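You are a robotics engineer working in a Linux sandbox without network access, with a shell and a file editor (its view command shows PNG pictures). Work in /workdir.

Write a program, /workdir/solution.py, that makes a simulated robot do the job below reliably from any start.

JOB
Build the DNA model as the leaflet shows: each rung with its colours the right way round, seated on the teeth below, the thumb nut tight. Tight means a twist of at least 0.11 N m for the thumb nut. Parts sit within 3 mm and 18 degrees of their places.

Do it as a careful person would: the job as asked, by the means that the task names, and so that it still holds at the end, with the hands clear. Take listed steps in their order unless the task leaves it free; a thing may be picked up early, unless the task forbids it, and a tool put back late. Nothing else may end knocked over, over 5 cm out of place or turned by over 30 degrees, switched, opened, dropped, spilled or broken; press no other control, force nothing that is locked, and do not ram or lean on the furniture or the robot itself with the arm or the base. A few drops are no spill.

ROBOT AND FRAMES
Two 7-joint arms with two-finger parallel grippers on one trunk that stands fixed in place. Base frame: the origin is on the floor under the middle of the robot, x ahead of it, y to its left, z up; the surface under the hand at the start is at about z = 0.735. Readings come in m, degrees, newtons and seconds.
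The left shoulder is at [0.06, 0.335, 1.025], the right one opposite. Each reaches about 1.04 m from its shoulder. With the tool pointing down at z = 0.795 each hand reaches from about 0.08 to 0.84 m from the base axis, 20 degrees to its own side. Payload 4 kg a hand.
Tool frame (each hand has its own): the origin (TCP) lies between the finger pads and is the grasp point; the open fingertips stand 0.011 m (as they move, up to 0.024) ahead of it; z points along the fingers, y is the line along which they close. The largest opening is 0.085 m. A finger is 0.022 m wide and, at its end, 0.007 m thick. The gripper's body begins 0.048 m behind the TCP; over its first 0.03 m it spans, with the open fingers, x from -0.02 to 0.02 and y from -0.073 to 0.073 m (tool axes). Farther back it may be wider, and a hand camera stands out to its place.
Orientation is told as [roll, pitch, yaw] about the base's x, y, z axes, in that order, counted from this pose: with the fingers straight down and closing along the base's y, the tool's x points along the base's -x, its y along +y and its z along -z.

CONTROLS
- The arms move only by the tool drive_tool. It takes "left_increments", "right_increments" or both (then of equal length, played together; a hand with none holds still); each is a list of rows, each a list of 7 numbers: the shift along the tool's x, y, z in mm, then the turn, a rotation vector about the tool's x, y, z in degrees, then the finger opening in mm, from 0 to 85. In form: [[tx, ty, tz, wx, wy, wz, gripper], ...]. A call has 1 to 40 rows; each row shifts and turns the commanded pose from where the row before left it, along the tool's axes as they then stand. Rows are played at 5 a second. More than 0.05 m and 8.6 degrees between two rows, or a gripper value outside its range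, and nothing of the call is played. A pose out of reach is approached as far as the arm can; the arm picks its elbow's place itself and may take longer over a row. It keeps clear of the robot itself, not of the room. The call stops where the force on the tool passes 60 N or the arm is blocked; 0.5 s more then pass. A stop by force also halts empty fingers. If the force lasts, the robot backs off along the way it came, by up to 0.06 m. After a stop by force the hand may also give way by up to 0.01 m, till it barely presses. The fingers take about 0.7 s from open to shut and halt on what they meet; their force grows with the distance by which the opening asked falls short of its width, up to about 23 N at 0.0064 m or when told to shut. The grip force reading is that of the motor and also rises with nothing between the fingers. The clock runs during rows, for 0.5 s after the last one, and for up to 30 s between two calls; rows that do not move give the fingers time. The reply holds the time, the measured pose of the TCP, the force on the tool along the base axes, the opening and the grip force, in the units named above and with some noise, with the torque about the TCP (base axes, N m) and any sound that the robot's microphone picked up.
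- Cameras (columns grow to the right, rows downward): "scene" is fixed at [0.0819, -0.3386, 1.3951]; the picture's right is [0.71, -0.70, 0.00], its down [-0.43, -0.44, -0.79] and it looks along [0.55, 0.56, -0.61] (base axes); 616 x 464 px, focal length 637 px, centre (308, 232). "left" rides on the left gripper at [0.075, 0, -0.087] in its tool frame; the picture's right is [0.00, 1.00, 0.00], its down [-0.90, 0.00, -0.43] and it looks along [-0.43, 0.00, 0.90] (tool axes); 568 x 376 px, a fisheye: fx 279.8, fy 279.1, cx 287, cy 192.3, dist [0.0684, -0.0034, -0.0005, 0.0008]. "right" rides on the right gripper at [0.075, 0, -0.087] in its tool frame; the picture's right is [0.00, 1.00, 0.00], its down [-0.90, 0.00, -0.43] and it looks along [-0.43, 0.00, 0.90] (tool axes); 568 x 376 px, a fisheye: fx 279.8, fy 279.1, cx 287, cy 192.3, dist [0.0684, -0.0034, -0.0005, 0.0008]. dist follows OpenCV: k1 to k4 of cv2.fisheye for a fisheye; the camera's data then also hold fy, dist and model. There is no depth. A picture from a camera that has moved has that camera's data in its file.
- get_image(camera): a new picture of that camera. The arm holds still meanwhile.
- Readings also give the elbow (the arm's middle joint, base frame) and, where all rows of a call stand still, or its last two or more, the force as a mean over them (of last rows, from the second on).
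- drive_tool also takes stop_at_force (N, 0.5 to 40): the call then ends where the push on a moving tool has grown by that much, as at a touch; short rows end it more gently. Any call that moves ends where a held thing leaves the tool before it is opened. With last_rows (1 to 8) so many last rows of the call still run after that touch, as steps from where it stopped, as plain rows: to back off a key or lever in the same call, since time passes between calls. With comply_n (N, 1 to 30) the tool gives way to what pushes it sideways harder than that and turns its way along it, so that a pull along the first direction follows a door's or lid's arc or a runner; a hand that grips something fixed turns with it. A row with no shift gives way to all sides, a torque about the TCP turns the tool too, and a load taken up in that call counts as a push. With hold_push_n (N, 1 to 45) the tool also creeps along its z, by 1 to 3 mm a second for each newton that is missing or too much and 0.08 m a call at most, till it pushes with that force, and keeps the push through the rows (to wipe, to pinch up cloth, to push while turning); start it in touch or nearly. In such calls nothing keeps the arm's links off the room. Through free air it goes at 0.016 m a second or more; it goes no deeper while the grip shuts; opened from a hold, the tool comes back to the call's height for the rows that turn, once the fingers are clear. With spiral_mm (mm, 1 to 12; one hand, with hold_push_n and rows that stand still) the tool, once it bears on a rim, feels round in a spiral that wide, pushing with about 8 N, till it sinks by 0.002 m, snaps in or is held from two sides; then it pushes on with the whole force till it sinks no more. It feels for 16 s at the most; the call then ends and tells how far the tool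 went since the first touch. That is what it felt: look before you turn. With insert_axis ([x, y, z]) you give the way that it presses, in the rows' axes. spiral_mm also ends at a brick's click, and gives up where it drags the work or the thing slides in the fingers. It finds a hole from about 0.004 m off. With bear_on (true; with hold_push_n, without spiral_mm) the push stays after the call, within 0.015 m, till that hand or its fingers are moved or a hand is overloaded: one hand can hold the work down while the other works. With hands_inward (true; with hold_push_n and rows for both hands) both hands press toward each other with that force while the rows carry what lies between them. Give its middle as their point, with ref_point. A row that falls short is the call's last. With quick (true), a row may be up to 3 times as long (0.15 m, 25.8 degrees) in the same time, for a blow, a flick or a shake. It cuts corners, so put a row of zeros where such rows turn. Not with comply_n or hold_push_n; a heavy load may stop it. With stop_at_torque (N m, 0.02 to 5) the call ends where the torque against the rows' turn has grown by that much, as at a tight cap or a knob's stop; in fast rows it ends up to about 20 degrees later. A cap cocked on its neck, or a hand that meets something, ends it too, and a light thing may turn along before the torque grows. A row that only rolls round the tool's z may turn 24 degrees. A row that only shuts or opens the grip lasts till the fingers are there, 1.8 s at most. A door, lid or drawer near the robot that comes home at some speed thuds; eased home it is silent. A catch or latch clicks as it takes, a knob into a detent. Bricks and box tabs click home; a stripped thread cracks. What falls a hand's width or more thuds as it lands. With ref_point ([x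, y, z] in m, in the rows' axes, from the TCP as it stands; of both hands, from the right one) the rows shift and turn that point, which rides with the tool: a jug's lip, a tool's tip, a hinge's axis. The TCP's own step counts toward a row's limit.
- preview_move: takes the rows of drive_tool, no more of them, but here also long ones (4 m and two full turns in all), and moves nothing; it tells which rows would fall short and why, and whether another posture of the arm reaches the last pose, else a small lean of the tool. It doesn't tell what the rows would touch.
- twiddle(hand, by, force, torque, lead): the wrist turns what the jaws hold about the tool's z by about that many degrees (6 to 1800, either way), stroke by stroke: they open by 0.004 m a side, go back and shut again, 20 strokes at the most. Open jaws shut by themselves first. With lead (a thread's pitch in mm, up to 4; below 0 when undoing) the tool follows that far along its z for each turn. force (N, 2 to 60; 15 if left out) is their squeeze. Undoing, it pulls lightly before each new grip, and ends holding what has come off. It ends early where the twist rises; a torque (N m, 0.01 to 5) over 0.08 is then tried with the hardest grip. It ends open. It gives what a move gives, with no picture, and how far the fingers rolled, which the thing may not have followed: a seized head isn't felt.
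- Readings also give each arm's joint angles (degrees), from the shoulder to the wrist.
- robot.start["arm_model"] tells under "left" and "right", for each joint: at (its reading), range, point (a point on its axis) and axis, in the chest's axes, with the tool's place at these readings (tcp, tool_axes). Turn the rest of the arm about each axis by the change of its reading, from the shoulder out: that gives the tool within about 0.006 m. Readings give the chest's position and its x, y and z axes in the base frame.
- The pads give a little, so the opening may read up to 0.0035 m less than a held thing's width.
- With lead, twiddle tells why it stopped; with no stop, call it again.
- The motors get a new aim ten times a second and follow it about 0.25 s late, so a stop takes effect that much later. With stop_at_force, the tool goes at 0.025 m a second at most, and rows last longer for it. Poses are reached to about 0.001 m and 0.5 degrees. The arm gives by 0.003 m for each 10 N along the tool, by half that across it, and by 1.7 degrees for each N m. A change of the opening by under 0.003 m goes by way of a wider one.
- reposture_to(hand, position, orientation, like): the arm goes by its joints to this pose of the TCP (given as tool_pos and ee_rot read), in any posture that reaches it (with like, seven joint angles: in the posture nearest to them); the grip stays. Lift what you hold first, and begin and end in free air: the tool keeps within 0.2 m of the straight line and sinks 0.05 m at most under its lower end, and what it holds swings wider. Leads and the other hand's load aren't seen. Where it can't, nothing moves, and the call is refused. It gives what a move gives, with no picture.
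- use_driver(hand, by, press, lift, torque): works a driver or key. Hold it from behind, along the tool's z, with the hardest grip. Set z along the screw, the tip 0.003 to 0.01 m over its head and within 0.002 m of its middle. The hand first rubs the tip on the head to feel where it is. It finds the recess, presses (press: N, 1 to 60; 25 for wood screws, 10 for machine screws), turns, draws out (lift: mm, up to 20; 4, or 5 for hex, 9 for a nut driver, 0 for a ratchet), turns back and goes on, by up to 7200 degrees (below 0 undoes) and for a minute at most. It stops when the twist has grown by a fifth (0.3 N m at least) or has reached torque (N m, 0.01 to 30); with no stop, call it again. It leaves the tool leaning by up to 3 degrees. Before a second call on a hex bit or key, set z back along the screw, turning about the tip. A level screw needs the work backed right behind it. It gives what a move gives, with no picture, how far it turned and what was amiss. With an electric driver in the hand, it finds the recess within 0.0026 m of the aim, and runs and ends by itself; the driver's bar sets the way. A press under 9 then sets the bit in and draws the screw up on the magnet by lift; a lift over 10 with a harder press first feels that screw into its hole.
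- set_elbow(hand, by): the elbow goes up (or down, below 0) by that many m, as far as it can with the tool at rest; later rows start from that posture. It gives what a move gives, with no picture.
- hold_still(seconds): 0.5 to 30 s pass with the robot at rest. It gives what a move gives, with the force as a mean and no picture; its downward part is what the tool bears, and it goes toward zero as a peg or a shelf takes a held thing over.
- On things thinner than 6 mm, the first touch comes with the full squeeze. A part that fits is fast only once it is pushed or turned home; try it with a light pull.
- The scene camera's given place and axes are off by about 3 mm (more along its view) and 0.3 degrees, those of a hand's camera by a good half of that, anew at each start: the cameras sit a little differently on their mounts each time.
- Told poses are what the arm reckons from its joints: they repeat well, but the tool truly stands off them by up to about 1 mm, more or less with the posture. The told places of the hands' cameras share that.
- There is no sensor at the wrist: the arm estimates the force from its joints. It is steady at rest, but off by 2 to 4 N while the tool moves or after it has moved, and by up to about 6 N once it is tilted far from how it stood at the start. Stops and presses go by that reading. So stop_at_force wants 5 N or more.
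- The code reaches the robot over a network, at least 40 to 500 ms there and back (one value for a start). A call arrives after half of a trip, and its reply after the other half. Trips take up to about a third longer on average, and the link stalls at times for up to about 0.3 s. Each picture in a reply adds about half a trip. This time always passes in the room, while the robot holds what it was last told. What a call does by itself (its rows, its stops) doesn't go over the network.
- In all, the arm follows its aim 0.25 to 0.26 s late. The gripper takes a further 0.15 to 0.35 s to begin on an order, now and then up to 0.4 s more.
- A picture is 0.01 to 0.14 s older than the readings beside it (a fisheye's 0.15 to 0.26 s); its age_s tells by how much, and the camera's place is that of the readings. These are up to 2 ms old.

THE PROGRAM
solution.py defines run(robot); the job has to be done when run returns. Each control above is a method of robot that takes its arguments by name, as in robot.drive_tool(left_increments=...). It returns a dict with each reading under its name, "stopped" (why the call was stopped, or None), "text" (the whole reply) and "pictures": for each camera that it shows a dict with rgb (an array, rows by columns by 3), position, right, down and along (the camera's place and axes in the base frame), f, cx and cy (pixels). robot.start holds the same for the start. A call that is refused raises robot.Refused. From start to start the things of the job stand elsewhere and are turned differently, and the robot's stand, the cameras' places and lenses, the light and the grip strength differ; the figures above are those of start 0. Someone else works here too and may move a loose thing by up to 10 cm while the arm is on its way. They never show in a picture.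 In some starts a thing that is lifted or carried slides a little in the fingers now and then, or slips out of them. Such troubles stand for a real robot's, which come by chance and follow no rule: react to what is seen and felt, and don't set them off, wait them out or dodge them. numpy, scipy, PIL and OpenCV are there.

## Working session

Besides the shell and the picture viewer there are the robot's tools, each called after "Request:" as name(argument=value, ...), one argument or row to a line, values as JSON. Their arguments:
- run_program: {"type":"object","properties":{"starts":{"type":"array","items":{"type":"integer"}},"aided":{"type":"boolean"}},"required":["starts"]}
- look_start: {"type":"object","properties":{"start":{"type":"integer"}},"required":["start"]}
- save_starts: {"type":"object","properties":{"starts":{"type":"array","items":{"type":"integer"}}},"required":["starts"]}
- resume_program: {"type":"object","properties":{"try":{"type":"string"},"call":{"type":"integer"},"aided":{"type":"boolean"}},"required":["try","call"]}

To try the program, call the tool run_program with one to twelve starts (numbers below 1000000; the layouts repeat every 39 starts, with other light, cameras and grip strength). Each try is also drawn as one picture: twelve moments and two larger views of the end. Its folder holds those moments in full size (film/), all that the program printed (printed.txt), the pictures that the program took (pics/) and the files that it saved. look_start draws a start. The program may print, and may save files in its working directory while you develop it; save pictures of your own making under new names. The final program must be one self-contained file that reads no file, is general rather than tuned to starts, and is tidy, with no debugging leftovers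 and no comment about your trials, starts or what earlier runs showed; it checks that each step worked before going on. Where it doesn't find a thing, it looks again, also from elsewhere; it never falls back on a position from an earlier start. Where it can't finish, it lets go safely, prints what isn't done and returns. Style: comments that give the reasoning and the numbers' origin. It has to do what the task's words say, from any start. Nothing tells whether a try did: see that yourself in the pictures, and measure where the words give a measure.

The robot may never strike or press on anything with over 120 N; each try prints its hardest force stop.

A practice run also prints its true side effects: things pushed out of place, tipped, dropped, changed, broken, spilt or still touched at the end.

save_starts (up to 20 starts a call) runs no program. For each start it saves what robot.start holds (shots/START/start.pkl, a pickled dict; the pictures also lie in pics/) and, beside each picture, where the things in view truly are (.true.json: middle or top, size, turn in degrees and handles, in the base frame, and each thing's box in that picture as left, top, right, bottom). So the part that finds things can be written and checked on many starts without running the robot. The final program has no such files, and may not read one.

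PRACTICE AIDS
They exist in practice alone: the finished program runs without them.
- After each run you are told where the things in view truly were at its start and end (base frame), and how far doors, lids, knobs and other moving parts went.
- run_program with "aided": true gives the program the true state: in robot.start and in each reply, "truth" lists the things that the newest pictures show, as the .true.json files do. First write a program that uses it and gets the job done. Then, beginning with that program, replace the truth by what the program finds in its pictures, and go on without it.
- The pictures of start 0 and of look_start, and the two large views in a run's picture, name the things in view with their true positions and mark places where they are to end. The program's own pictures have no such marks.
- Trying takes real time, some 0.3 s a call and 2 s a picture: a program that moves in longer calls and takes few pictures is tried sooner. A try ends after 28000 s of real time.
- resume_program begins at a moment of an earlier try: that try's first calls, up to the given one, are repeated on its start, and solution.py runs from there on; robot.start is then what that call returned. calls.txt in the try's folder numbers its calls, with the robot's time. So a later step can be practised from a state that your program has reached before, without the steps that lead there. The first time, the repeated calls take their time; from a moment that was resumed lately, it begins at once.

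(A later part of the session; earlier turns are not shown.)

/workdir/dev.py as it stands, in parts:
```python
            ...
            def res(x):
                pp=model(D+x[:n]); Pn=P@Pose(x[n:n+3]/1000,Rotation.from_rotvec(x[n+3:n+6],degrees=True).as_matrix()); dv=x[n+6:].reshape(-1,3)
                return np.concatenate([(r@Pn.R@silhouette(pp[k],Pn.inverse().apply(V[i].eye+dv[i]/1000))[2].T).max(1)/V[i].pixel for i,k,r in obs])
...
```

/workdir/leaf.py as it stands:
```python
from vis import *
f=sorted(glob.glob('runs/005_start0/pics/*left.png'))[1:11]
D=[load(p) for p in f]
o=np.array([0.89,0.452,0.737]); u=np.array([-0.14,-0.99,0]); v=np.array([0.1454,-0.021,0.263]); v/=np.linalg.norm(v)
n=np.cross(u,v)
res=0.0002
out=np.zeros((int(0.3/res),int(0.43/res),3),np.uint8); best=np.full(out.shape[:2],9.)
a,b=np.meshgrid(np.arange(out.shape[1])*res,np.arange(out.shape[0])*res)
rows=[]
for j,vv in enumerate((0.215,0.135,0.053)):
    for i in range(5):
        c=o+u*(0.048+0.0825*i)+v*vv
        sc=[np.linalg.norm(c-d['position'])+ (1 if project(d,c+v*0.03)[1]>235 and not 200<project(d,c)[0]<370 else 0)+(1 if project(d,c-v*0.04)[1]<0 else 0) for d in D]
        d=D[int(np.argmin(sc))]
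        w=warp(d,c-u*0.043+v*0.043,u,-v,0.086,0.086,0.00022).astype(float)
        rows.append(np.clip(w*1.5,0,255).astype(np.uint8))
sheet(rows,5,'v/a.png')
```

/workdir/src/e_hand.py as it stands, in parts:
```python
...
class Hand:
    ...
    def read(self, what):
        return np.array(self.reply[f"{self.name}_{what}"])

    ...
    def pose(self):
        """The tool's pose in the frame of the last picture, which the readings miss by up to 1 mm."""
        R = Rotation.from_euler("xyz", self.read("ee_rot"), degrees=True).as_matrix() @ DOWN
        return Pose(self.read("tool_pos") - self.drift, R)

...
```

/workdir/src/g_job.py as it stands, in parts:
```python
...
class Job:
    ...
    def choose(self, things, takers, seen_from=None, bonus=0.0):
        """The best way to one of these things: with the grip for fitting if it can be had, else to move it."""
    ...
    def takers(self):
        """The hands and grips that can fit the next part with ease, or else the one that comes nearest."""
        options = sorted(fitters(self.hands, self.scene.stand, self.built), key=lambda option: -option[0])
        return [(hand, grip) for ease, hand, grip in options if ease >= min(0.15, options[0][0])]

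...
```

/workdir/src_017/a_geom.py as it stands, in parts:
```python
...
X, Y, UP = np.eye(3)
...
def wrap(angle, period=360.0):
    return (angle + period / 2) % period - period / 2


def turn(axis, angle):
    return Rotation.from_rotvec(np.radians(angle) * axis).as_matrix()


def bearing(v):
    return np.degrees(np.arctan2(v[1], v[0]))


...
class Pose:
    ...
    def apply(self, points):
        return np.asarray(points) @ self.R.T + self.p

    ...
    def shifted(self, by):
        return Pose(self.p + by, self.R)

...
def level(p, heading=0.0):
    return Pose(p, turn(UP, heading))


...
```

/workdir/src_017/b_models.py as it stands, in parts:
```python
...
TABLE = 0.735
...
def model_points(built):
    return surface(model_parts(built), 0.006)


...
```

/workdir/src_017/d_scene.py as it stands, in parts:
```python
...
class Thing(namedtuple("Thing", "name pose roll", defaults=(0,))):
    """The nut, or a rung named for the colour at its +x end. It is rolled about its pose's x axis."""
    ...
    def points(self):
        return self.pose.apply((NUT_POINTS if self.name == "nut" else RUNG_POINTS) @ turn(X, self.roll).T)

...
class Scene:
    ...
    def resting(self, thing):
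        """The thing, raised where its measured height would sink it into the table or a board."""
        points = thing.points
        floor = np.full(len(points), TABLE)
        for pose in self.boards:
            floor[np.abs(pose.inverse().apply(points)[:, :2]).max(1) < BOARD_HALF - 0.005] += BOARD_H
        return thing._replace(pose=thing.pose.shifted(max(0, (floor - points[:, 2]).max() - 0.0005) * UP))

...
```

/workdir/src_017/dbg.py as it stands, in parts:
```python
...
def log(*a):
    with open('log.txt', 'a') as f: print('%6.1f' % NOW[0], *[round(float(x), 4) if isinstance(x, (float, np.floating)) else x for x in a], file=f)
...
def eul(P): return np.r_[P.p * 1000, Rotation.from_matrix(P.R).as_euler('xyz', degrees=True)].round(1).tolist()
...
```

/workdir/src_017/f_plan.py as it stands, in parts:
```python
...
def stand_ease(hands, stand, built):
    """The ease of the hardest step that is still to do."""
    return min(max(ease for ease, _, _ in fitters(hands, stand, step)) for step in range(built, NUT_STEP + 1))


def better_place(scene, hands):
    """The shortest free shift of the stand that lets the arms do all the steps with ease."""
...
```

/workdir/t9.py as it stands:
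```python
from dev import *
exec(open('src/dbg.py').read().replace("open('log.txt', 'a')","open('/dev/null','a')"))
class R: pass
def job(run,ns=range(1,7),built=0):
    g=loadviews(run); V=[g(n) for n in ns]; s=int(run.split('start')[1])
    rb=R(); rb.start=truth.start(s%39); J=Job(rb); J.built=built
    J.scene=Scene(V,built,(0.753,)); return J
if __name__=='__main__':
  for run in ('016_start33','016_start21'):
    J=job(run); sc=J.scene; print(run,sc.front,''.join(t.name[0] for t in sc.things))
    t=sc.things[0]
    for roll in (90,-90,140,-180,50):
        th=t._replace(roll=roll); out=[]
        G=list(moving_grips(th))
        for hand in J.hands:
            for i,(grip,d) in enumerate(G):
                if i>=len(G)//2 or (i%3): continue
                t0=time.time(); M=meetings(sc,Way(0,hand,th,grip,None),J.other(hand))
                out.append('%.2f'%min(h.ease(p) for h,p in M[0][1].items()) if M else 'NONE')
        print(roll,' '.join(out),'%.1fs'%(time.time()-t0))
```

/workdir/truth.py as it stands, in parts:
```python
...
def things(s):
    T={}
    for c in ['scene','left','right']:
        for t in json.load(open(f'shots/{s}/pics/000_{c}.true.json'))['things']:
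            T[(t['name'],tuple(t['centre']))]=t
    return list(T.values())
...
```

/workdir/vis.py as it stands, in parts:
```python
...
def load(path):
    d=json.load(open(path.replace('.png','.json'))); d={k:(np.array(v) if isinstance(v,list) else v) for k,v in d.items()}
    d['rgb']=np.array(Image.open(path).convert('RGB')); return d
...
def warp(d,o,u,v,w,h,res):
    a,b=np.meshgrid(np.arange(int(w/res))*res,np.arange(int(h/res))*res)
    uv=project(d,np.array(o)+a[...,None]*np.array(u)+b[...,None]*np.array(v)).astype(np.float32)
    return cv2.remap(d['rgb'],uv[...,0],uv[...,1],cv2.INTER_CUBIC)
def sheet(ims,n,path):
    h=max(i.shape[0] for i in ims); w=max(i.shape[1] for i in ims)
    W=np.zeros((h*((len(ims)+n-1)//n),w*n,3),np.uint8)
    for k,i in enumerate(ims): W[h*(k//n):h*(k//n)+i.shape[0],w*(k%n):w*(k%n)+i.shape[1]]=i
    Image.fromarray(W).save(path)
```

View /workdir/v/a.png

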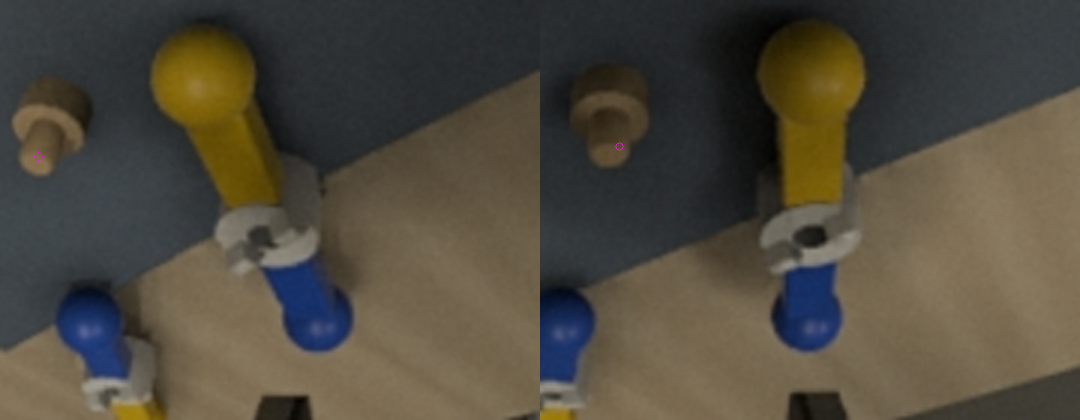

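```bash
cd /workdir && cat > st1.py <<'E'
import sys,glob,re,pickle,numpy as np
def views(r):
    M=[]
    with open(r+'/views.pkl','rb') as f:
        while True:
            try: M.append(pickle.load(f))
            except EOFError: return M
for r in sorted(sum((glob.glob('runs/%s_*'%a) for a in sys.argv[1:]),[])):
    L=open(r+'/log.txt').read().splitlines(); M=views(r)
    sv=[(float(l.split()[0]),int(l.split()[2])) for l in L if l.split()[1:2]==['survey']]
    def T(n): return {tuple(t['centre']):t for m in M[n-6:n] for t in m['truth'] or [] if 'board' not in t['name'] and ('rung' in t['name'] or 'nut' in t['name'])}
    tc=0
    for l in L:
        if ' closed ' in l and 'SETB' not in l: tc=float(l.split()[0])
        if 'left the tool' in l and 'SETBACK' not in l or 'part slipped' in l:
            t=float(l.split()[0]); m=re.search(r'\[([-\d., ]+)\]',l); p=np.array(eval(m.group(0)))[:3]/1000 if m else np.zeros(3)
            try: a=T([n for s,n in sv if s<t][-1]); b=T([n for s,n in sv if s>t][0])
            except IndexError: continue
            new=[(c,x['tilt']) for c,x in b.items() if min(np.linalg.norm(np.subtract(c,d)) for d in a)>0.004]
            print(r[5:],t,'after %.0fs'%(t-tc),p.round(3),[(c,tl,round(np.linalg.norm((c-p)[:2])*1000)) for c,tl in new])
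E
python st1.py 016 017 018; echo; for r in runs/018_*; do awk '/ poke /{if(n)printf "%d ",n; n=0} / catch /{n++} END{print n}' $r/log.txt; done; grep -h " poke " runs/018_*/log.txt | awk '{print $3,$4,$5}' | sort | uniq -c
```

```text
016_start2 862.2 after 11s [ 0.379 -0.152  1.031] [((0.35, -0.049, 0.745), 0, 107)]
016_start2 1062.1 after 13s [0.382 0.391 1.03 ] [((0.376, 0.382, 0.745), 180, 10)]
016_start2 1224.1 after 3s [ 0.313 -0.159  0.79 ] [((0.286, -0.15, 0.745), 180, 29)]
016_start21 1315.2 after 7s [ 0.38 -0.15  1.03] [((0.466, -0.074, 0.754), 91, 115)]
016_start21 1571.6 after 8s [0.381 0.39  1.029] [((0.325, 0.449, 0.745), 0, 81)]
016_start21 1735.1 after 11s [0.38  0.39  1.031] [((0.395, 0.383, 0.745), 0, 17)]
016_start21 2062.6 after 4s [0. 0. 0.] [((0.271, 0.295, 0.745), 0, 401)]
016_start21 2063.5 after 5s [0.266 0.406 1.016] [((0.271, 0.295, 0.745), 0, 112)]
016_start21 2227.4 after 8s [0.382 0.39  1.031] [((0.345, 0.377, 0.745), 180, 39)]
016_start22 892.0 after 8s [ 0.38  -0.149  1.03 ] [((0.465, -0.122, 0.748), 145, 89)]
016_start26 840.4 after 3s [ 0.298 -0.139  0.789] [((0.303, -0.137, 0.745), 180, 6)]
016_start33 1001.1 after 7s [ 0.421 -0.104  1.026] [((0.378, -0.04, 0.746), 90, 77)]
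016_start33 1930.4 after 12s [ 0.407 -0.087  1.016] [((0.337, 0.028, 0.745), 0, 134)]
017_start2 722.1 after 22s [0.384 0.395 1.03 ] [((0.412, 0.411, 0.745), 0, 32)]
017_start26 472.6 after 34s [0.373 0.2   0.789] [((0.38, 0.21, 0.745), 0, 12)]
017_start33 560.7 after 3s [ 0.513 -0.199  0.791] [((0.476, -0.204, 0.746), 90, 38)]
018_start2 348.4 after 8s [0.384 0.394 1.03 ] [((0.44, 0.469, 0.749), 123, 94)]
018_start2 1268.9 after 10s [0.384 0.394 1.028] [((0.414, 0.464, 0.746), 90, 76)]
018_start2 1661.8 after 7s [0.384 0.394 1.031] [((0.416, 0.392, 0.746), 90, 32)]
018_start2 2012.4 after 6s [0.69  0.346 1.014] [((0.797, 0.347, 0.746), 90, 107)]
018_start21 174.4 after 23s [0. 0. 0.] [((0.46, 0.239, 0.777), 0, 518)]
018_start22 716.1 after 7s [0.385 0.392 1.028] [((0.426, 0.404, 0.745), 180, 43)]
018_start22 1085.4 after 10s [0.393 0.329 1.027] [((0.41, 0.372, 0.745), 0, 46)]
018_start26 74.0 after 3s [0.487 0.412 0.806] []
018_start26 336.0 after 5s [0.49  0.46  1.016] [((0.281, 0.539, 0.745), 0, 223)]
018_start26 644.0 after 18s [0.378 0.02  1.023] [((0.385, -0.098, 0.745), 0, 118)]
018_start26 1212.4 after 17s [0.368 0.136 0.892] [((0.449, 0.144, 0.746), 90, 81)]
018_start26 1633.2 after 10s [0.357 0.149 1.01 ] [((0.363, 0.003, 0.745), 0, 146)]
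018_start28 1098.5 after 17s [0.405 0.227 0.917] [((0.384, 0.155, 0.745), 0, 75)]

2 1 2 0
4 3 1 2 3 4 0
1 1 1 1 1 1 0
1 2 3 0
1 1 1 1 1 0
1 1 1 0
2 2 2 1 0
1 0
1 1 1 0
1 0
1 1 1 1 1 0
1 1 1 1 2 4 0
    144 [0. 0. 0.]
      5 [1.7 0. 0.
```

```bash
cd /workdir && grep -h -E " (catch|seated|poke|in hand|rod) " runs/018_start17/log.txt | cut -c1-150 | head -60; grep -h " check " runs/018_*/log.txt | python -c "
import sys,re,numpy as np
A=np.array([eval(re.search(r'\[[-\d., ]+\]',l).group(0)) for l in sys.stdin]); print(len(A),A.mean(0).round(2),A.std(0).round(2),A.min(0),A.max(0))"; grep -h -E " (top|nut) " runs/018_*/log.txt | awk '$2=="top"{print $3}' | sort | head -8 | xargs; grep -h " nut " runs/018_*/log.txt | grep gap | sed 's/.*\] \(0\.[0-9]*\) gap \([-0-9.]*\).*/\1:\2/' | xargs -n 16
```

```text
  93.1 in hand 10 [-0.8, -0.0, -0.2, 0.0, 0.3, 0.7] 0.79 TRUE green and d=[-0.2, -0.7, -1.2] yaw 32.0 tilt 0
  93.1 rod 10 [683.0, 91.5, 734.9, -0.1, -0.0, 30.7] 0.96 [682.7  91.8 948. ] 0.97
  98.2 poke [0. 0. 0.] [-0.3  0.2 -7.5] [-1.5  0.9 -0.1]
 109.0 seated [0.3 0.2 0.2] [-2.2  0.4  0.3]
 114.7 rod 12 [683.0, 91.8, 734.9, -0.0, 0.2, 31.1] 0.92 [683.4  92.2 948.4] 1.0
 186.3 in hand 22 [0.1, -0.0, 0.5, -0.0, -0.3, 0.5] 0.84 TRUE blue and  d=[0.1, -1.2, -0.9] yaw 66.0 tilt 0
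 186.3 rod 22 [683.7, 91.9, 734.6, -0.2, -0.1, 30.6] 0.88 [683.1  92.3 947.8] 0.87
 191.3 poke [0. 0. 0.] [ 0.3 -0.3 -7.2] [-2.3 -1.6  1.9]
 193.2 catch [676.4, 82.7, 955.6, -179.5, 35.7, -123.2] [-2.4 -0.6  2.1]
 195.6 catch [676.0, 82.5, 955.5, -179.6, 36.1, -123.3] [-2.1  0.8  1.4]
 197.9 catch [676.8, 82.6, 955.6, -179.9, 35.6, -123.0] [-2.6 -0.8  2.3]
 200.3 catch [676.5, 82.2, 955.7, -179.8, 36.1, -123.1] [-2.6  0.7  0.3]
 210.7 seated [-0.6 -0.4  0.2] [-1.5 -2.4  1.4]
 217.4 rod 24 [683.5, 91.9, 735.0, -0.1, 0.0, 31.0] 0.89 [683.2  92.1 948.5] 0.93
 285.4 in hand 34 [0.1, 0.0, 0.3, -0.0, -0.4, 0.5] 0.82 TRUE green and d=[-0.2, -0.5, 0.0] yaw -80.0 tilt 0
 285.4 rod 34 [682.7, 92.2, 734.5, -0.2, -0.1, 30.8] 0.89 [682.   92.6 947.8] 0.89
 290.5 poke [0. 0. 0.] [ 0.  -0.3 -8.7] [-0.4  0.1  1. ]
 292.4 catch [682.4, 81.3, 956.0, -179.5, 36.4, -88.8] [-1.3 -0.9  2.9]
 294.8 catch [682.7, 81.3, 955.9, 179.9, 36.3, -89.1] [ 0.5 -1.   0.2]
 297.3 catch [682.6, 81.3, 955.2, 179.9, 36.3, -89.1] [-0.3 -0.9 -2.4]
 307.4 seated [ 0.2 -0.1  0.6] [-1.2 -2.8  4.2]
 313.1 rod 36 [682.4, 92.1, 735.0, -0.0, -0.0, 30.9] 0.89 [682.1  92.  948.5] 1.0
 400.3 in hand 46 [-0.8, -0.1, 0.6, 0.0, -0.2, -0.2] 0.83 TRUE blue and  d=[-0.2, 0.1, -1.1] yaw -46.0 tilt 1
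 400.3 rod 46 [682.3, 91.9, 734.3, 0.1, 0.2, 31.7] 0.87 [683.   91.9 947.4] 0.96
 406.7 poke [0. 0. 0.] [ 0.  -0.6 -8.1] [-1.8  0.2  0.3]
 408.6 catch [677.2, 101.0, 954.8, 179.8, 36.3, 125.9] [-2.7  0.8 -0.2]
 417.0 seated [-0.4  0.8  0.5] [0.  3.4 3.6]
 423.7 rod 48 [682.4, 92.1, 733.9, -0.1, 0.1, 30.9] 0.83 [682.4  92.9 947.4] 0.95
 504.9 in hand 58 [-0.1, -0.1, 0.7, -0.0, -0.3, 0.6] 0.76 TRUE blue and  d=[-0.6, -0.2, -1.2] yaw -11.0 tilt 1
 504.9 rod 58 [682.1, 91.6, 734.3, -0.1, 0.2, 30.9] 0.91 [682.7  92.3 947.8] 0.92
 511.5 poke [0. 0. 0.] [ 0.   0.4 -7.4] [-0.3  0.6 -0.9]
 513.4 catch [672.3, 96.1, 955.4, 179.8, 36.1, 159.3] [-2.   2.1  0.5]
 515.7 catch [672.5, 95.6, 954.9, -179.8, 35.9, 159.5] [-2.6  1.7 -0.2]
 523.6 seated [-0.4 -0.2  0.2] [-3.2  2.6  1.4]
 529.5 rod 60 [682.7, 92.1, 734.0, -0.2, -0.0, 31.0] 0.87 [682.4  92.6 947.5] 0.89
 590.1 in hand 70 [1.0, -0.1, 0.4, -0.0, 0.1, 0.2] 0.95 TRUE green and d=[-1.6, -0.4, -0.2] yaw -158.0 tilt 0
 590.1 rod 70 [681.3, 92.2, 735.3, -0.1, 0.0, 30.9] 0.91 [681.2  92.5 948.7] 0.94
 596.7 poke [0. 0. 0.] [-0.3  0.  -7.8] [ 2.7 -0.6  2. ]
 603.5 seated [-0.   0.4  0.2] [2.1 1.1 1. ]
 609.5 rod 72 [682.0, 92.4, 734.2, -0.1, -0.0, 31.0] 0.82 [682.1  92.8 947.7] 0.93
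 680.1 in hand 82 [0.0, 0.1, -0.4, -0.0, 0.6, -0.1] 0.84 TRUE blue and  d=[-0.6, -1.3, -0.8] yaw -124.0 tilt 1
 680.1 rod 82 [683.5, 91.4, 733.7, -0.2, 0.1, 30.8] 0.87 [683.5  92.5 947.2] 0.96
 685.9 poke [0. 0. 0.] [ 0.  -0.1 -0.9] [-3.4  0.5  8.2]
 691.1 poke [1.7 0.  0. ] [ 0.  -0.1 -7.4] [-2.   0.4  0.3]
 697.5 seated [ 0.  -0.4  0.9] [-4.1 -1.5  3.3]
 704.4 rod 84 [683.7, 92.0, 733.8, -0.1, -0.0, 30.9] 0.8 [683.5  92.4 947.3] 0.9
 833.9 rod 100 [682.8, 91.4, 734.1, -0.1, 0.0, 30.9] 0.89 [682.9  92.  947.5] 0.95
 914.3 in hand 110 [1.1, 0.0, -0.8, 0.0, -0.5, 0.2] 0.82 TRUE green and d=[0.1, 0.2, -1.5] yaw 90.0 tilt 0
 914.3 rod 110 [672.3, 111.2, 734.2, 0.1, 0.1, 30.4] 0.87 [672.6 111.2 947.5] 0.87
 919.9 poke [0. 0. 0.] [ 0.3  0.5 -7.9] [-1.3  0.2 -0.2]
 925.6 seated [0.2 0.1 0.6] [2.3 1.5 0.5]
 931.5 rod 112 [672.2, 110.8, 733.8, 0.0, 0.1, 29.9] 0.83 [672.7 110.7 947.3] 0.92
1084.6 in hand 130 [0.8, 0.1, 0.0, -0.0, 0.2, -0.2] 0.82 TRUE green and d=[0.1, 1.1, -0.7] yaw 124.0 tilt 1
1084.6 rod 130 [671.7, 110.7, 733.9, 0.1, 0.1, 29.6] 0.83 [672.3 110.5 947.3] 0.92
1090.3 poke [0. 0. 0.] [-0.3  0.7 -5.8] [-1.7  0.8  2.4]
1092.1 catch [667.9, 120.1, 955.8, 179.6, 35.6, 116.0] [-1.   0.9  1. ]
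1094.4 catch [667.9, 120.3, 955.9, 179.9, 35.8, 116.1] [-1.6  1.1  0.9]
1096.8 catch [668.4, 119.4, 955.8, 179.9, 35.8, 116.1] [-3.   1.5 -0.4]
1101.4 seated [0.4 0.2 0.3] [-3.2  1.2  2. ]
1107.1 rod 132 [672.1, 110.5, 733.6, -0.1, 0.1, 30.4] 0.85 [672.4 110.8 947.1] 0.94
133 [ 0.08 -0.02 -0.18  0.    0.02  0.77] [0.55 0.4  0.46 0.   0.16 2.39] [-1.5 -1.1 -1.5  0.  -0.4 -2.1] [ 2.2  0.8  3.2  0.   0.3 26.7]
0.67 0.67 0.67 0.68 0.69 0.69 0.7 0.71
0.86:5.9 0.9:3.3 0.85:-0.5 0.89:-0.2 0.91:6.5 0.84:4.4 0.87:1.3 0.81:0.1 0.94:6.0 0.97:3.7 0.92:0.8 0.9:1.9 0.89:6.1 0.89:4.1 0.83:1.0 0.88:0.2
0.81:6.9 0.89:4.4 0.89:1.0 0.88:-0.0 0.9:6.9 0.94:4.3 0.9:0.7 0.91:0.2 0.91:6.4 0.86:3.6 0.82:0.8 0.9:-0.5 0.92:5.4 0.89:4.1 0.93:1.4 0.94:0.0
0.78:6.4 0.75:3.5 0.81:0.6 0.8:-0.1 0.84:6.0 0.83:3.6 0.85:1.0 0.9:-0.1 0.87:6.4 0.94:4.0 0.88:0.8 0.94:0.3 0.95:6.4 0.98:3.9 0.96:0.7 0.93:0.1
```

```bash
cd /workdir && ls shots | xargs; python - <<'E'
import json,truth,numpy as np
for s in range(39):
    T=[t for t in truth.things(s) if 'leaf' in t['name']]
    c=json.load(open(f'shots/{s}/pics/000_scene.json'))
    print(s,[(t['centre'],t['yaw'],t.get('size')) for t in T][:1],np.round(c['position'],2))
E
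sed -n 1,40p vis.py
```

```text
0 1 10 11 12 13 14 15 16 17 18 19 2 20 21 22 23 24 25 26 27 28 29 3 30 31 32 33 34 35 36 37 38 39 4 5 6 7 8 9
0 [] [ 0.08 -0.34  1.4 ]
1 [] [0.14 1.01 1.68]
2 [] [ 0.17 -0.27  1.55]
3 [] [0.02 0.88 1.6 ]
4 [([0.902, 0.191, 0.868], -88.0, [0.42, 0.193, 0.265])] [0.29 0.79 1.42]
5 [] [0.29 0.76 1.44]
6 [] [0.08 1.03 1.54]
7 [] [0.36 0.81 1.47]
8 [] [0.31 0.67 1.52]
9 [] [0.06 1.06 1.54]
10 [] [0.34 0.96 1.34]
11 [] [0.34 0.82 1.52]
12 [] [0.06 0.79 1.34]
13 [] [0.44 0.68 1.57]
14 [] [0.18 0.83 1.48]
15 [] [0.29 0.84 1.36]
16 [] [0.18 1.05 1.77]
17 [] [0.25 0.56 1.56]
18 [] [0.41 0.76 1.5 ]
19 [([0.829, 0.297, 0.868], -96.0, [0.42, 0.193, 0.265])] [0.35 0.71 1.68]
20 [] [ 0.12 -0.53  1.37]
21 [] [0.35 0.79 1.65]
22 [] [0.04 0.75 1.42]
23 [] [0.34 0.77 1.62]
24 [] [0.11 0.74 1.41]
25 [] [0.21 0.89 1.8 ]
26 [] [0.4  0.71 1.6 ]
27 [] [0.13 1.02 1.53]
28 [] [0.46 0.83 1.4 ]
29 [] [ 0.01 -0.35  1.35]
30 [] [ 0.12 -0.24  1.52]
31 [] [0.26 1.09 1.56]
32 [] [0.41 0.62 1.58]
33 [] [0.61 0.72 1.54]
34 [] [0.23 0.77 1.37]
35 [] [0.14 0.79 1.42]
36 [] [0.36 0.73 1.4 ]
37 [] [0.3  0.9  1.37]
38 [] [0.45 0.63 1.63]
import numpy as np, cv2, json, pickle, glob
from PIL import Image
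def load(path):
    d=json.load(open(path.replace('.png','.json'))); d={k:(np.array(v) if isinstance(v,list) else v) for k,v in d.items()}
    d['rgb']=np.array(Image.open(path).convert('RGB')); return d
def project(d,P):
    Q=(np.asarray(P,float)-d['position'])@np.array([d['right'],d['down'],d['along']]).T
    if 'dist' in d:
        r=np.hypot(Q[...,0],Q[...,1])+1e-12; t=np.arctan2(r,Q[...,2]); k=d['dist']; t2=t*t
        s=t*(1+t2*(k[0]+t2*(k[1]+t2*(k[2]+t2*k[3]))))/r
        return np.stack([d['cx']+d['f']*s*Q[...,0],d['cy']+d['fy']*s*Q[...,1]],-1)
    return np.stack([d['cx']+d['f']*Q[...,0]/Q[...,2],d['cy']+d['f']*Q[...,1]/Q[...,2]],-1)
def warp(d,o,u,v,w,h,res):
    a,b=np.meshgrid(np.arange(int(w/res))*res,np.arange(int(h/res))*res)
    uv=project(d,np.array(o)+a[...,None]*np.array(u)+b[...,None]*np.array(v)).astype(np.float32)
    return cv2.remap(d['rgb'],uv[...,0],uv[...,1],cv2.INTER_CUBIC)
def sheet(ims,n,path):
    h=max(i.shape[0] for i in ims); w=max(i.shape[1] for i in ims)
    W=np.zeros((h*((len(ims)+n-1)//n),w*n,3),np.uint8)
    for k,i in enumerate(ims): W[h*(k//n):h*(k//n)+i.shape[0],w*(k%n):w*(k%n)+i.shape[1]]=i
    Image.fromarray(W).save(path)
```

```bash
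cd /workdir && cat > leaf2.py <<'E'
from vis import *
import sys
from scipy.optimize import minimize
def plane(d,x,y,yaw,res=0.001,m=0.0):
    a=np.radians(yaw); f=np.array([np.cos(a),np.sin(a),0]); u=np.array([f[1],-f[0],0]); v=f*0.4845+np.array([0,0,0.875])
    return warp(d,np.array([x,y,0.868])-u*(0.21+m)+v*(0.15+m),u,-v,0.42+2*m,0.30+2*m,res)
def g(im):
    im=im.astype(np.float32).mean(-1); return cv2.GaussianBlur(im,(0,0),1.0)-cv2.GaussianBlur(im,(0,0),5)
def find(d,ref):
    best=(-1,)
    for x in np.arange(0.78,1.05,0.02):
        for yaw in range(-15,16,3):
            im=plane(d,x,0.2,yaw,0.003,0.24); r=cv2.matchTemplate(g(im),g(ref[1::3,1::3]),cv2.TM_CCOEFF_NORMED); _,mx,_,loc=cv2.minMaxLoc(r)
            if mx>best[0]: best=(mx,x,yaw,loc)
    _,x,yaw,loc=best; im=plane(d,x,0.2,yaw,0.001,0.24); W=np.float32([[1,0,loc[0]*3],[0,1,loc[1]*3],[0,0,1]])
    for s in (3,1.2):
        G=lambda i:(lambda i:cv2.GaussianBlur(i,(0,0),s)-cv2.GaussianBlur(i,(0,0),12))(i.astype(np.float32).mean(-1))
        try: c,W=cv2.findTransformECC(G(ref),G(im),W,cv2.MOTION_HOMOGRAPHY,(3,80,1e-5))
        except cv2.error: c=0
    return c,cv2.warpPerspective(im,W,ref.shape[1::-1],flags=cv2.INTER_CUBIC|cv2.WARP_INVERSE_MAP)
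if __name__=='__main__':
    ref=plane(load('shots/4/pics/000_scene.png'),0.902-0.024,0.191,2)
    out={}
    for s in map(int,sys.argv[1:]):
        c,im=find(load(f'shots/{s}/pics/000_scene.png'),ref); out[s]=im; print(s,round(c,2),end='; ')
    pickle.dump(out,open('/tmp/leafs.pkl','wb'))
    ims=[]
    for s,im in out.items():
        im=np.clip(im/np.percentile(im.reshape(-1,3),75,axis=0)*215,0,255).astype(np.uint8); cv2.putText(im,str(s),(350,25),0,0.8,(255,0,255),2); ims.append(im)
    sheet(ims[:20],4,'v/a.png')
    if len(ims)>20: sheet(ims[20:],4,'v/b.png')
E
python leaf2.py $(seq 0 39)
```

```text
0 0.77; 1 0.94; 2 0.76; 3 0.94; 4 0.98; 5 0.94; 6 0.94; 7 0.94; 8 0.94; 9 0.94; 10 0.94; 11 0.92; 12 0.94; 13 0.94; 14 0.92; 15 0.95; 16 0.93; 17 0.94; 18 0.94; 19 0.93; 20 0.71; 21 0.94; 22 0.94; 23 0.95; 24 0.94; 25 0.95; 26 0.93; 27 0.93; 28 0.91; 29 0.9; 30 0.92; 31 0.94; 32 0.94; 33 0.93; 34 0.95; 35 0.91; 36 0.94; 37 0.94; 38 0.95; 39 0.93; 
```

View /workdir/v/a.png

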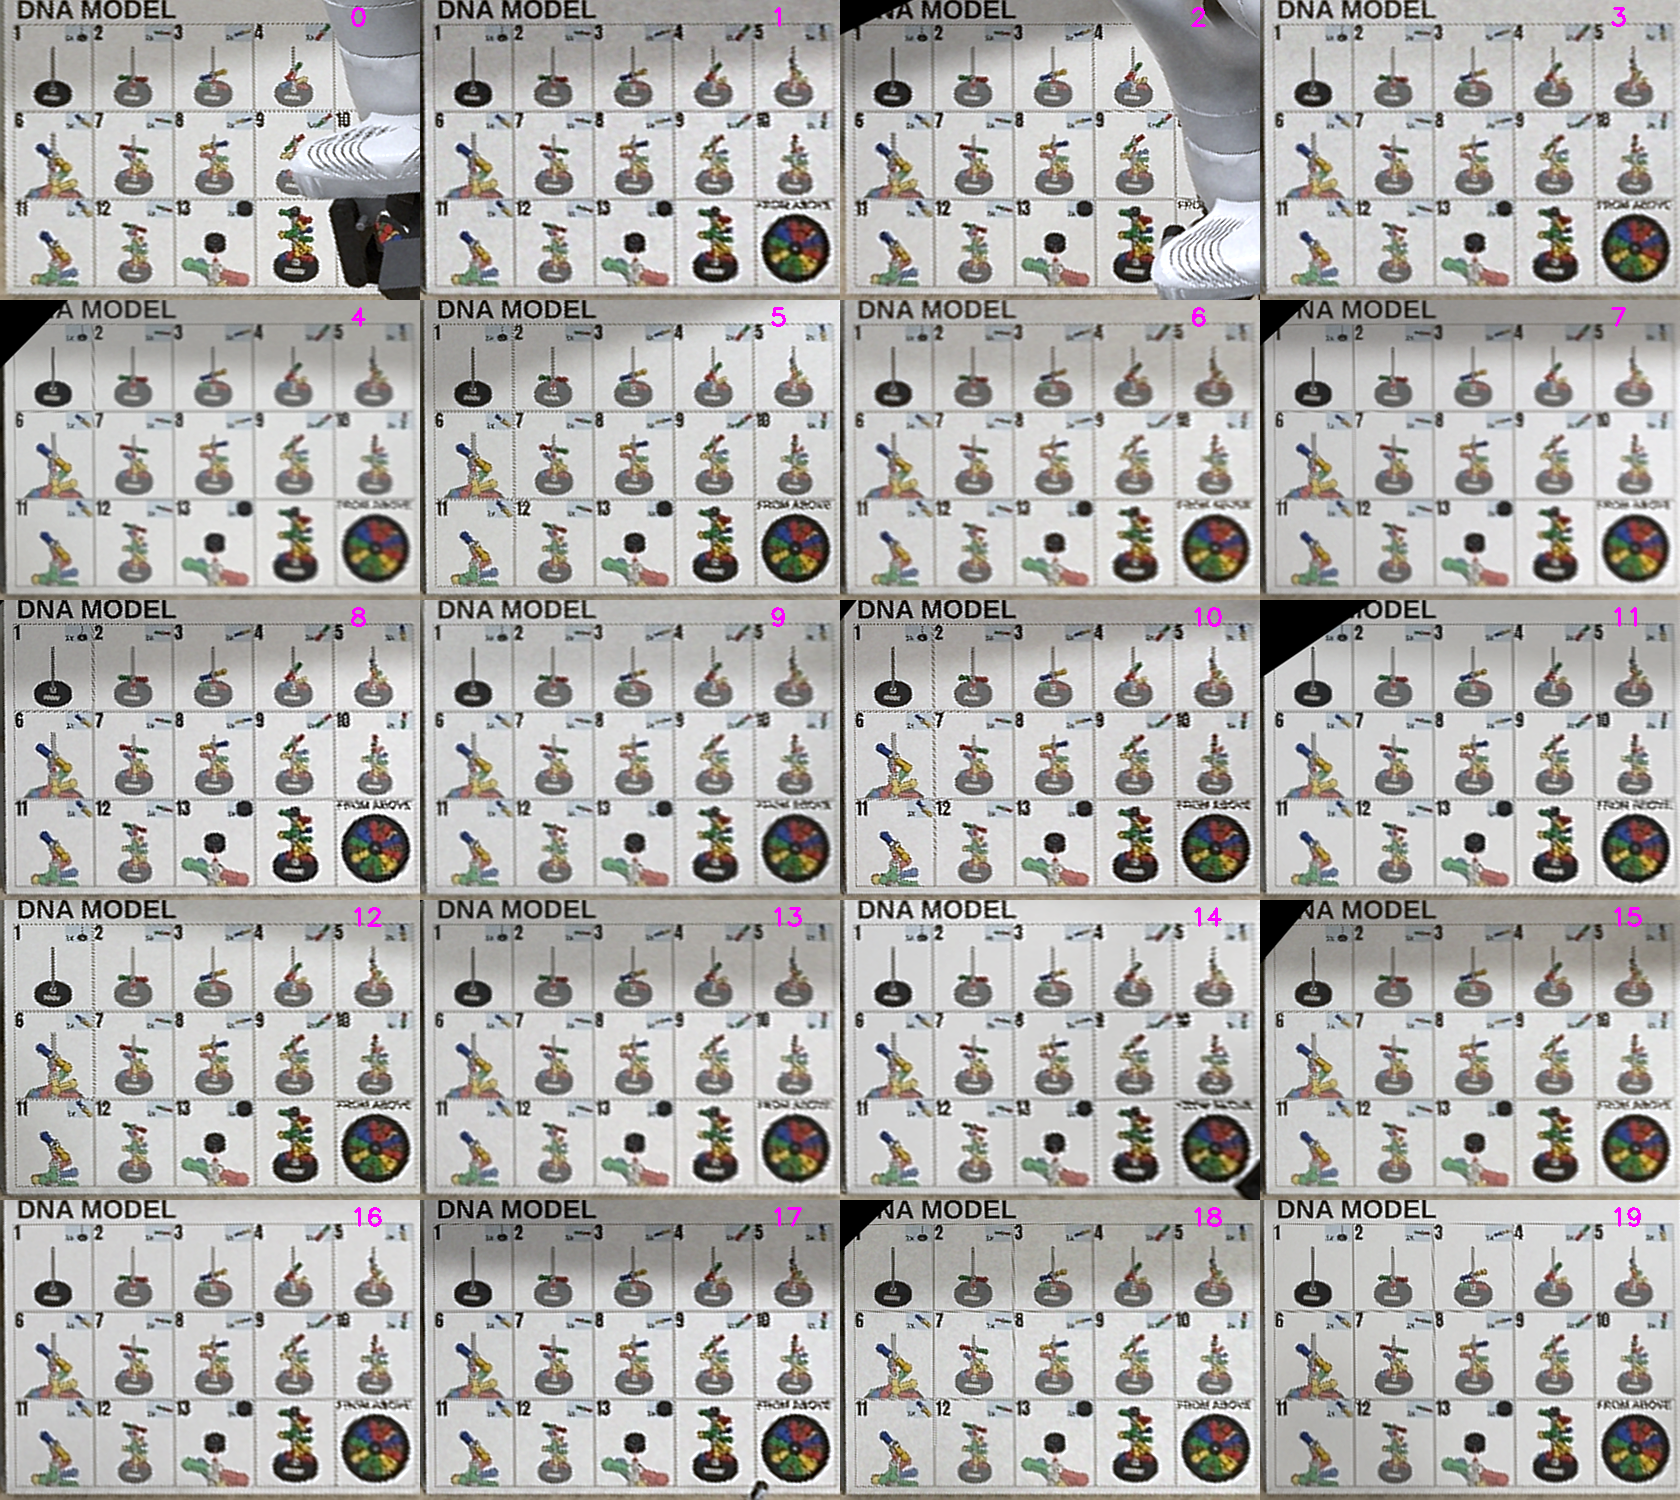

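```bash
cd /workdir && python - <<'E'
from vis import *
O=pickle.load(open('/tmp/leafs.pkl','rb'))
def chroma(im):
    im=cv2.GaussianBlur(im.astype(np.float32),(0,0),2.5); im/=np.percentile(im.reshape(-1,3),75,axis=0); l=im.mean(-1,keepdims=True)
    c=(im-l)/cv2.dilate(l,np.ones((41,41)))[...,None].clip(0.2); return c[30:295,15:410]
C={s:chroma(i) for s,i in O.items()}; M=np.median(list(C.values()),0)
for s,c in C.items():
    r=[]
    for j in range(3):
        for i in range(5):
            if (j,i)==(0,0): continue
            a=c[j*88:j*88+88,i*79:i*79+79]; b=M[j*88:j*88+88,i*79:i*79+79]; k=np.linalg.norm(b,axis=-1)>0.06
            r.append((a[k]*b[k]).sum()/np.sqrt((a[k]**2).sum()*(b[k]**2).sum()+1e-9))
    print(s,round(min(r),2),end='; ')
E
python leaf.py && python - <<'E'
import cv2
im=cv2.imread('/workdir/v/a.png'); print(im.shape); cv2.imwrite('/workdir/v/a.png',cv2.resize(im,None,fx=0.7,fy=0.7,interpolation=cv2.INTER_AREA))
E
```

```text
0 -0.91; 1 0.99; 2 -0.93; 3 1.0; 4 0.99; 5 1.0; 6 0.98; 7 0.99; 8 0.99; 9 1.0; 10 1.0; 11 1.0; 12 1.0; 13 0.99; 14 0.99; 15 0.99; 16 1.0; 17 0.99; 18 0.99; 19 1.0; 20 -0.91; 21 0.99; 22 0.99; 23 0.99; 24 0.99; 25 0.99; 26 0.99; 27 0.98; 28 1.0; 29 0.92; 30 0.99; 31 1.0; 32 1.0; 33 0.99; 34 0.99; 35 0.99; 36 1.0; 37 1.0; 38 0.98; 39 0.99; (1170, 1950, 3)
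```

View /workdir/v/a.png

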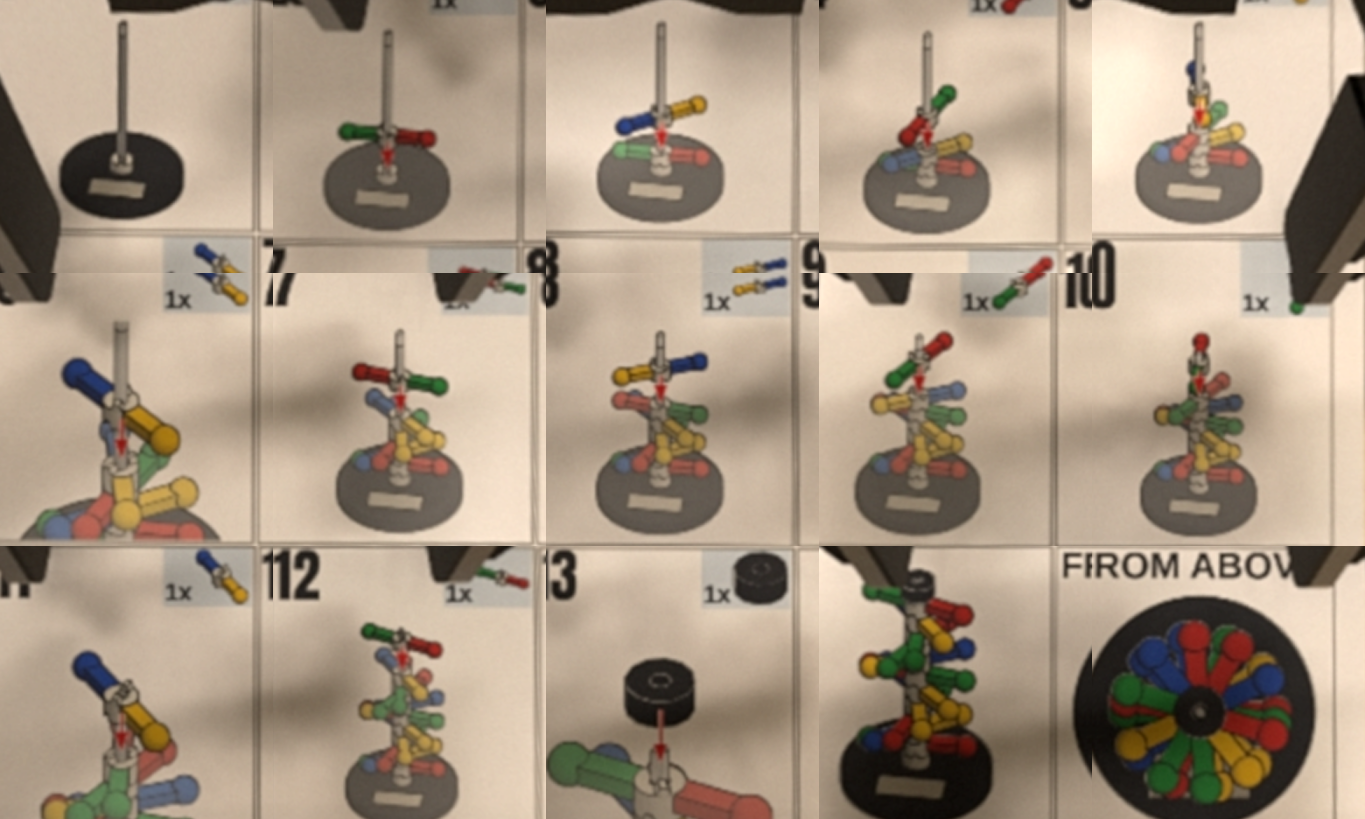

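```bash
cd /workdir && cat > t10.py <<'E'
from t9 import *
rng=np.random.default_rng(int(sys.argv[1]))
def free(sc,th,but):
    ob=np.vstack([sc.fixed[sc.fixed[:,2]>TABLE+0.0085]]+[t.points for t in sc.things if t is not but]+[sc.stand.apply(model_points(sc.built))])
    from scipy.spatial import cKDTree
    return cKDTree(ob[ob[:,2]<0.78][:,:2]).query(th.points[::5,:2])[0].min()>0.003
def ok(J,th):
    try: w,d=J.choose([th],J.takers()); return w.merit
    except Setback: return None
for run in sys.argv[2:]:
    J=job('018_start'+run); sc=J.scene; base=list(sc.things); res={'moved':[],'near':[]}
    while len(res['moved'])<24:
        t=base[rng.integers(len(base))] if rng.random()<0.8 else base[-1]; a=rng.uniform(0,360)
        p=t.pose.p+turn(UP,a)@X*rng.uniform(0.06,0.1); p[2]=TABLE+0.007
        th=sc.resting(t._replace(pose=level(p,t.pose.heading)))
        sc.things=[th]+[o for o in base if o is not t and rng.random()<0.3]
        if not free(sc,th,th): continue
        m=ok(J,th); res['moved'].append(m)
        if m is None: print(' NONE moved',th.name,eul(th.pose))
    J.built=sc.built=10
    while len(res['near'])<16:
        p=sc.stand.p+turn(UP,rng.uniform(0,360))@X*rng.uniform(0.075,0.14); p[2]=TABLE+0.007
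        th=sc.resting(Thing('red',level(p,rng.uniform(0,360)),rng.choice([0,90,180]))); sc.things=[th]
        if not free(sc,th,th): continue
        m=ok(J,th); res['near'].append(m)
        if m is None: print(' NONE near',(1000*(p-sc.stand.p)).round()[:2],round(wrap(th.pose.heading-bearing(p-sc.stand.p),180)),th.roll)
    print(run,eul(sc.stand)[:2],{k:sum(m is None for m in v) for k,v in res.items()},flush=True)
E
(python t10.py 1 20 33 36 21 2 22 > /tmp/a.txt 2>&1 &  python t10.py 2 26 17 14 19 28 4 > /tmp/b.txt 2>&1; wait); cat /tmp/a.txt /tmp/b.txt
```

```text
 NONE near [16. 84.] 70 90
 NONE near [ 90. -21.] -90 180
 NONE near [102. -86.] 6 180
 NONE near [81. 57.] -51 90
 NONE near [ 65. -59.] 64 180
 NONE near [  31. -115.] 47 180
 NONE near [ 61. 108.] -30 0
 NONE near [ 93. -80.] 7 90
20 [720.6, 36.5] {'moved': 0, 'near': 8}
 NONE moved nut [758.3, -327.8, 742.0, 0.0, 0.0, -0.0]
 NONE moved yellow [784.5, 305.9, 744.0, 0.0, 0.0, -95.6]
 NONE moved yellow [538.6, 297.1, 744.0, 0.0, 0.0, -94.7]
 NONE moved yellow [794.3, 164.3, 744.0, 0.0, 0.0, -95.6]
 NONE moved nut [796.8, -251.4, 742.0, 0.0, 0.0, -0.0]
 NONE moved nut [748.4, -326.0, 742.0, 0.0, 0.0, -0.0]
33 [551.0, 35.5] {'moved': 6, 'near': 0}
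 NONE moved yellow [650.1, 369.6, 752.0, 0.0, 0.0, -89.9]
 NONE moved red [483.3, -144.3, 744.0, 0.0, 0.0, -90.3]
 NONE moved yellow [777.7, 297.4, 744.0, 0.0, 0.0, -89.9]
 NONE near [ 67. -42.] 89 180
 NONE near [107.  37.] 25 0
 NONE near [115.  -7.] 63 90
 NONE near [114.  10.] 76 0
 NONE near [60. 96.] -82 180
 NONE near [110. -70.] -46 0
 NONE near [ 95. -10.] -87 0
 NONE near [ 96. -12.] 74 90
36 [709.6, 71.0] {'moved': 3, 'near': 8}
 NONE moved red [527.4, -0.5, 752.0, 0.0, 0.0, -89.9]
 NONE near [35. 86.] -84 0
21 [478.2, 252.2] {'moved': 1, 'near': 1}
 NONE near [25. 84.] 87 90
 NONE near [20. 99.] -82 180
2 [571.4, 144.6] {'moved': 0, 'near': 2}
 NONE moved yellow [754.7, 393.7, 744.0, 0.0, 0.0, 102.2]
22 [420.9, 140.4] {'moved': 1, 'near': 0}
 NONE moved red [514.1, -82.2, 752.0, 0.0, 0.0, -90.0]
 NONE moved red [712.9, -72.3, 744.0, 0.0, 0.0, -90.1]
 NONE moved red [694.4, -79.2, 744.0, 0.0, 0.0, -90.1]
 NONE moved yellow [701.7, 354.6, 744.0, 0.0, 0.0, -89.7]
 NONE near [-4. 93.] 78 90
 NONE near [-97. -94.] -38 0
26 [625.0, 131.9] {'moved': 4, 'near': 2}
 NONE near [ 27. -85.] 69 180
 NONE near [ 92. -48.] -53 90
 NONE near [ 86. -79.] 21 0
 NONE near [26. 76.] -77 90
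17 [680.8, 93.1] {'moved': 0, 'near': 4}
 NONE moved red [724.2, -119.0, 744.0, 0.0, 0.0, -93.2]
14 [388.8, 136.4] {'moved': 1, 'near': 0}
 NONE moved yellow [705.5, 595.0, 744.0, 0.0, 0.0, 114.3]
19 [420.1, 201.0] {'moved': 1, 'near': 0}
 NONE moved red [827.6, -45.6, 744.0, 0.0, 0.0, -66.1]
28 [536.5, 97.6] {'moved': 1, 'near': 0}
 NONE near [-63. -46.] 87 90
4 [484.1, 158.4] {'moved': 0, 'near': 1}
```

```bash
cd /workdir && cat > t11.py <<'E'
from t9 import *
from scipy.spatial import cKDTree
rng=np.random.default_rng(int(sys.argv[1]))
def free(sc,th):
    ob=np.vstack([sc.fixed[sc.fixed[:,2]>th.points[:,2].min()+0.002]]+[t.points for t in sc.things if t is not th]+[sc.stand.apply(model_points(sc.built))])
    return cKDTree(ob[ob[:,2]<0.78][:,:2]).query(th.points[::5,:2])[0].min()>0.002
def ok(J,th):
    try: w,d=J.choose([th],J.takers()); return w.merit
    except Setback: return None
out=[]
for run in sys.argv[2:]:
    J=job('018_start'+run); sc=J.scene; base=list(sc.things); n=0
    if stand_ease(J.hands,sc.stand,0)<0.08: sc.stand=sc.stand.shifted(better_place(sc,J.hands))
    while n<70:
        t=base[rng.integers(len(base))] if rng.random()<0.8 else base[-1]; a=rng.uniform(0,360)
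        if n<50: p=t.pose.p+turn(UP,a)@X*rng.uniform(0.04,0.1); h=t.pose.heading if n%2 else rng.uniform(0,360); roll=0 if n%2 or t.name=='nut' else rng.choice([0,90,180]); sc.built=int(rng.integers(11))
        else: p=sc.stand.p+turn(UP,a)@X*rng.uniform(0.075,0.14); h=rng.uniform(0,360); roll=0 if t.name=='nut' else rng.choice([0,90,180]); sc.built=10
        if t.name=='nut': sc.built=11
        J.built=sc.built
        p[2]=TABLE+0.007
        th=sc.resting(Thing(t.name,level(p,h),roll))
        sc.things=[th]+[o for o in base if o is not t and rng.random()<(10-sc.built)/11]
        if not free(sc,th): continue
        n+=1
        if ok(J,th) is None: out.append((run,n>50,sc.built,eul(sc.stand),[(o.name,o.pose.p,o.pose.R,o.roll) for o in sc.things]))
    print(run,len(out),flush=True)
pickle.dump(out,open('/tmp/none%s.pkl'%sys.argv[1],'wb'))
E
(python t11.py 1 20 33 36 21 2 22 > /tmp/a.txt 2>&1 &  python t11.py 2 26 17 14 19 28 4 > /tmp/b.txt 2>&1; wait); cat /tmp/a.txt /tmp/b.txt
```

```text
20 4
33 11
36 21
21 23
2 24
22 25
26 4
17 12
14 14
19 19
28 20
4 21
```

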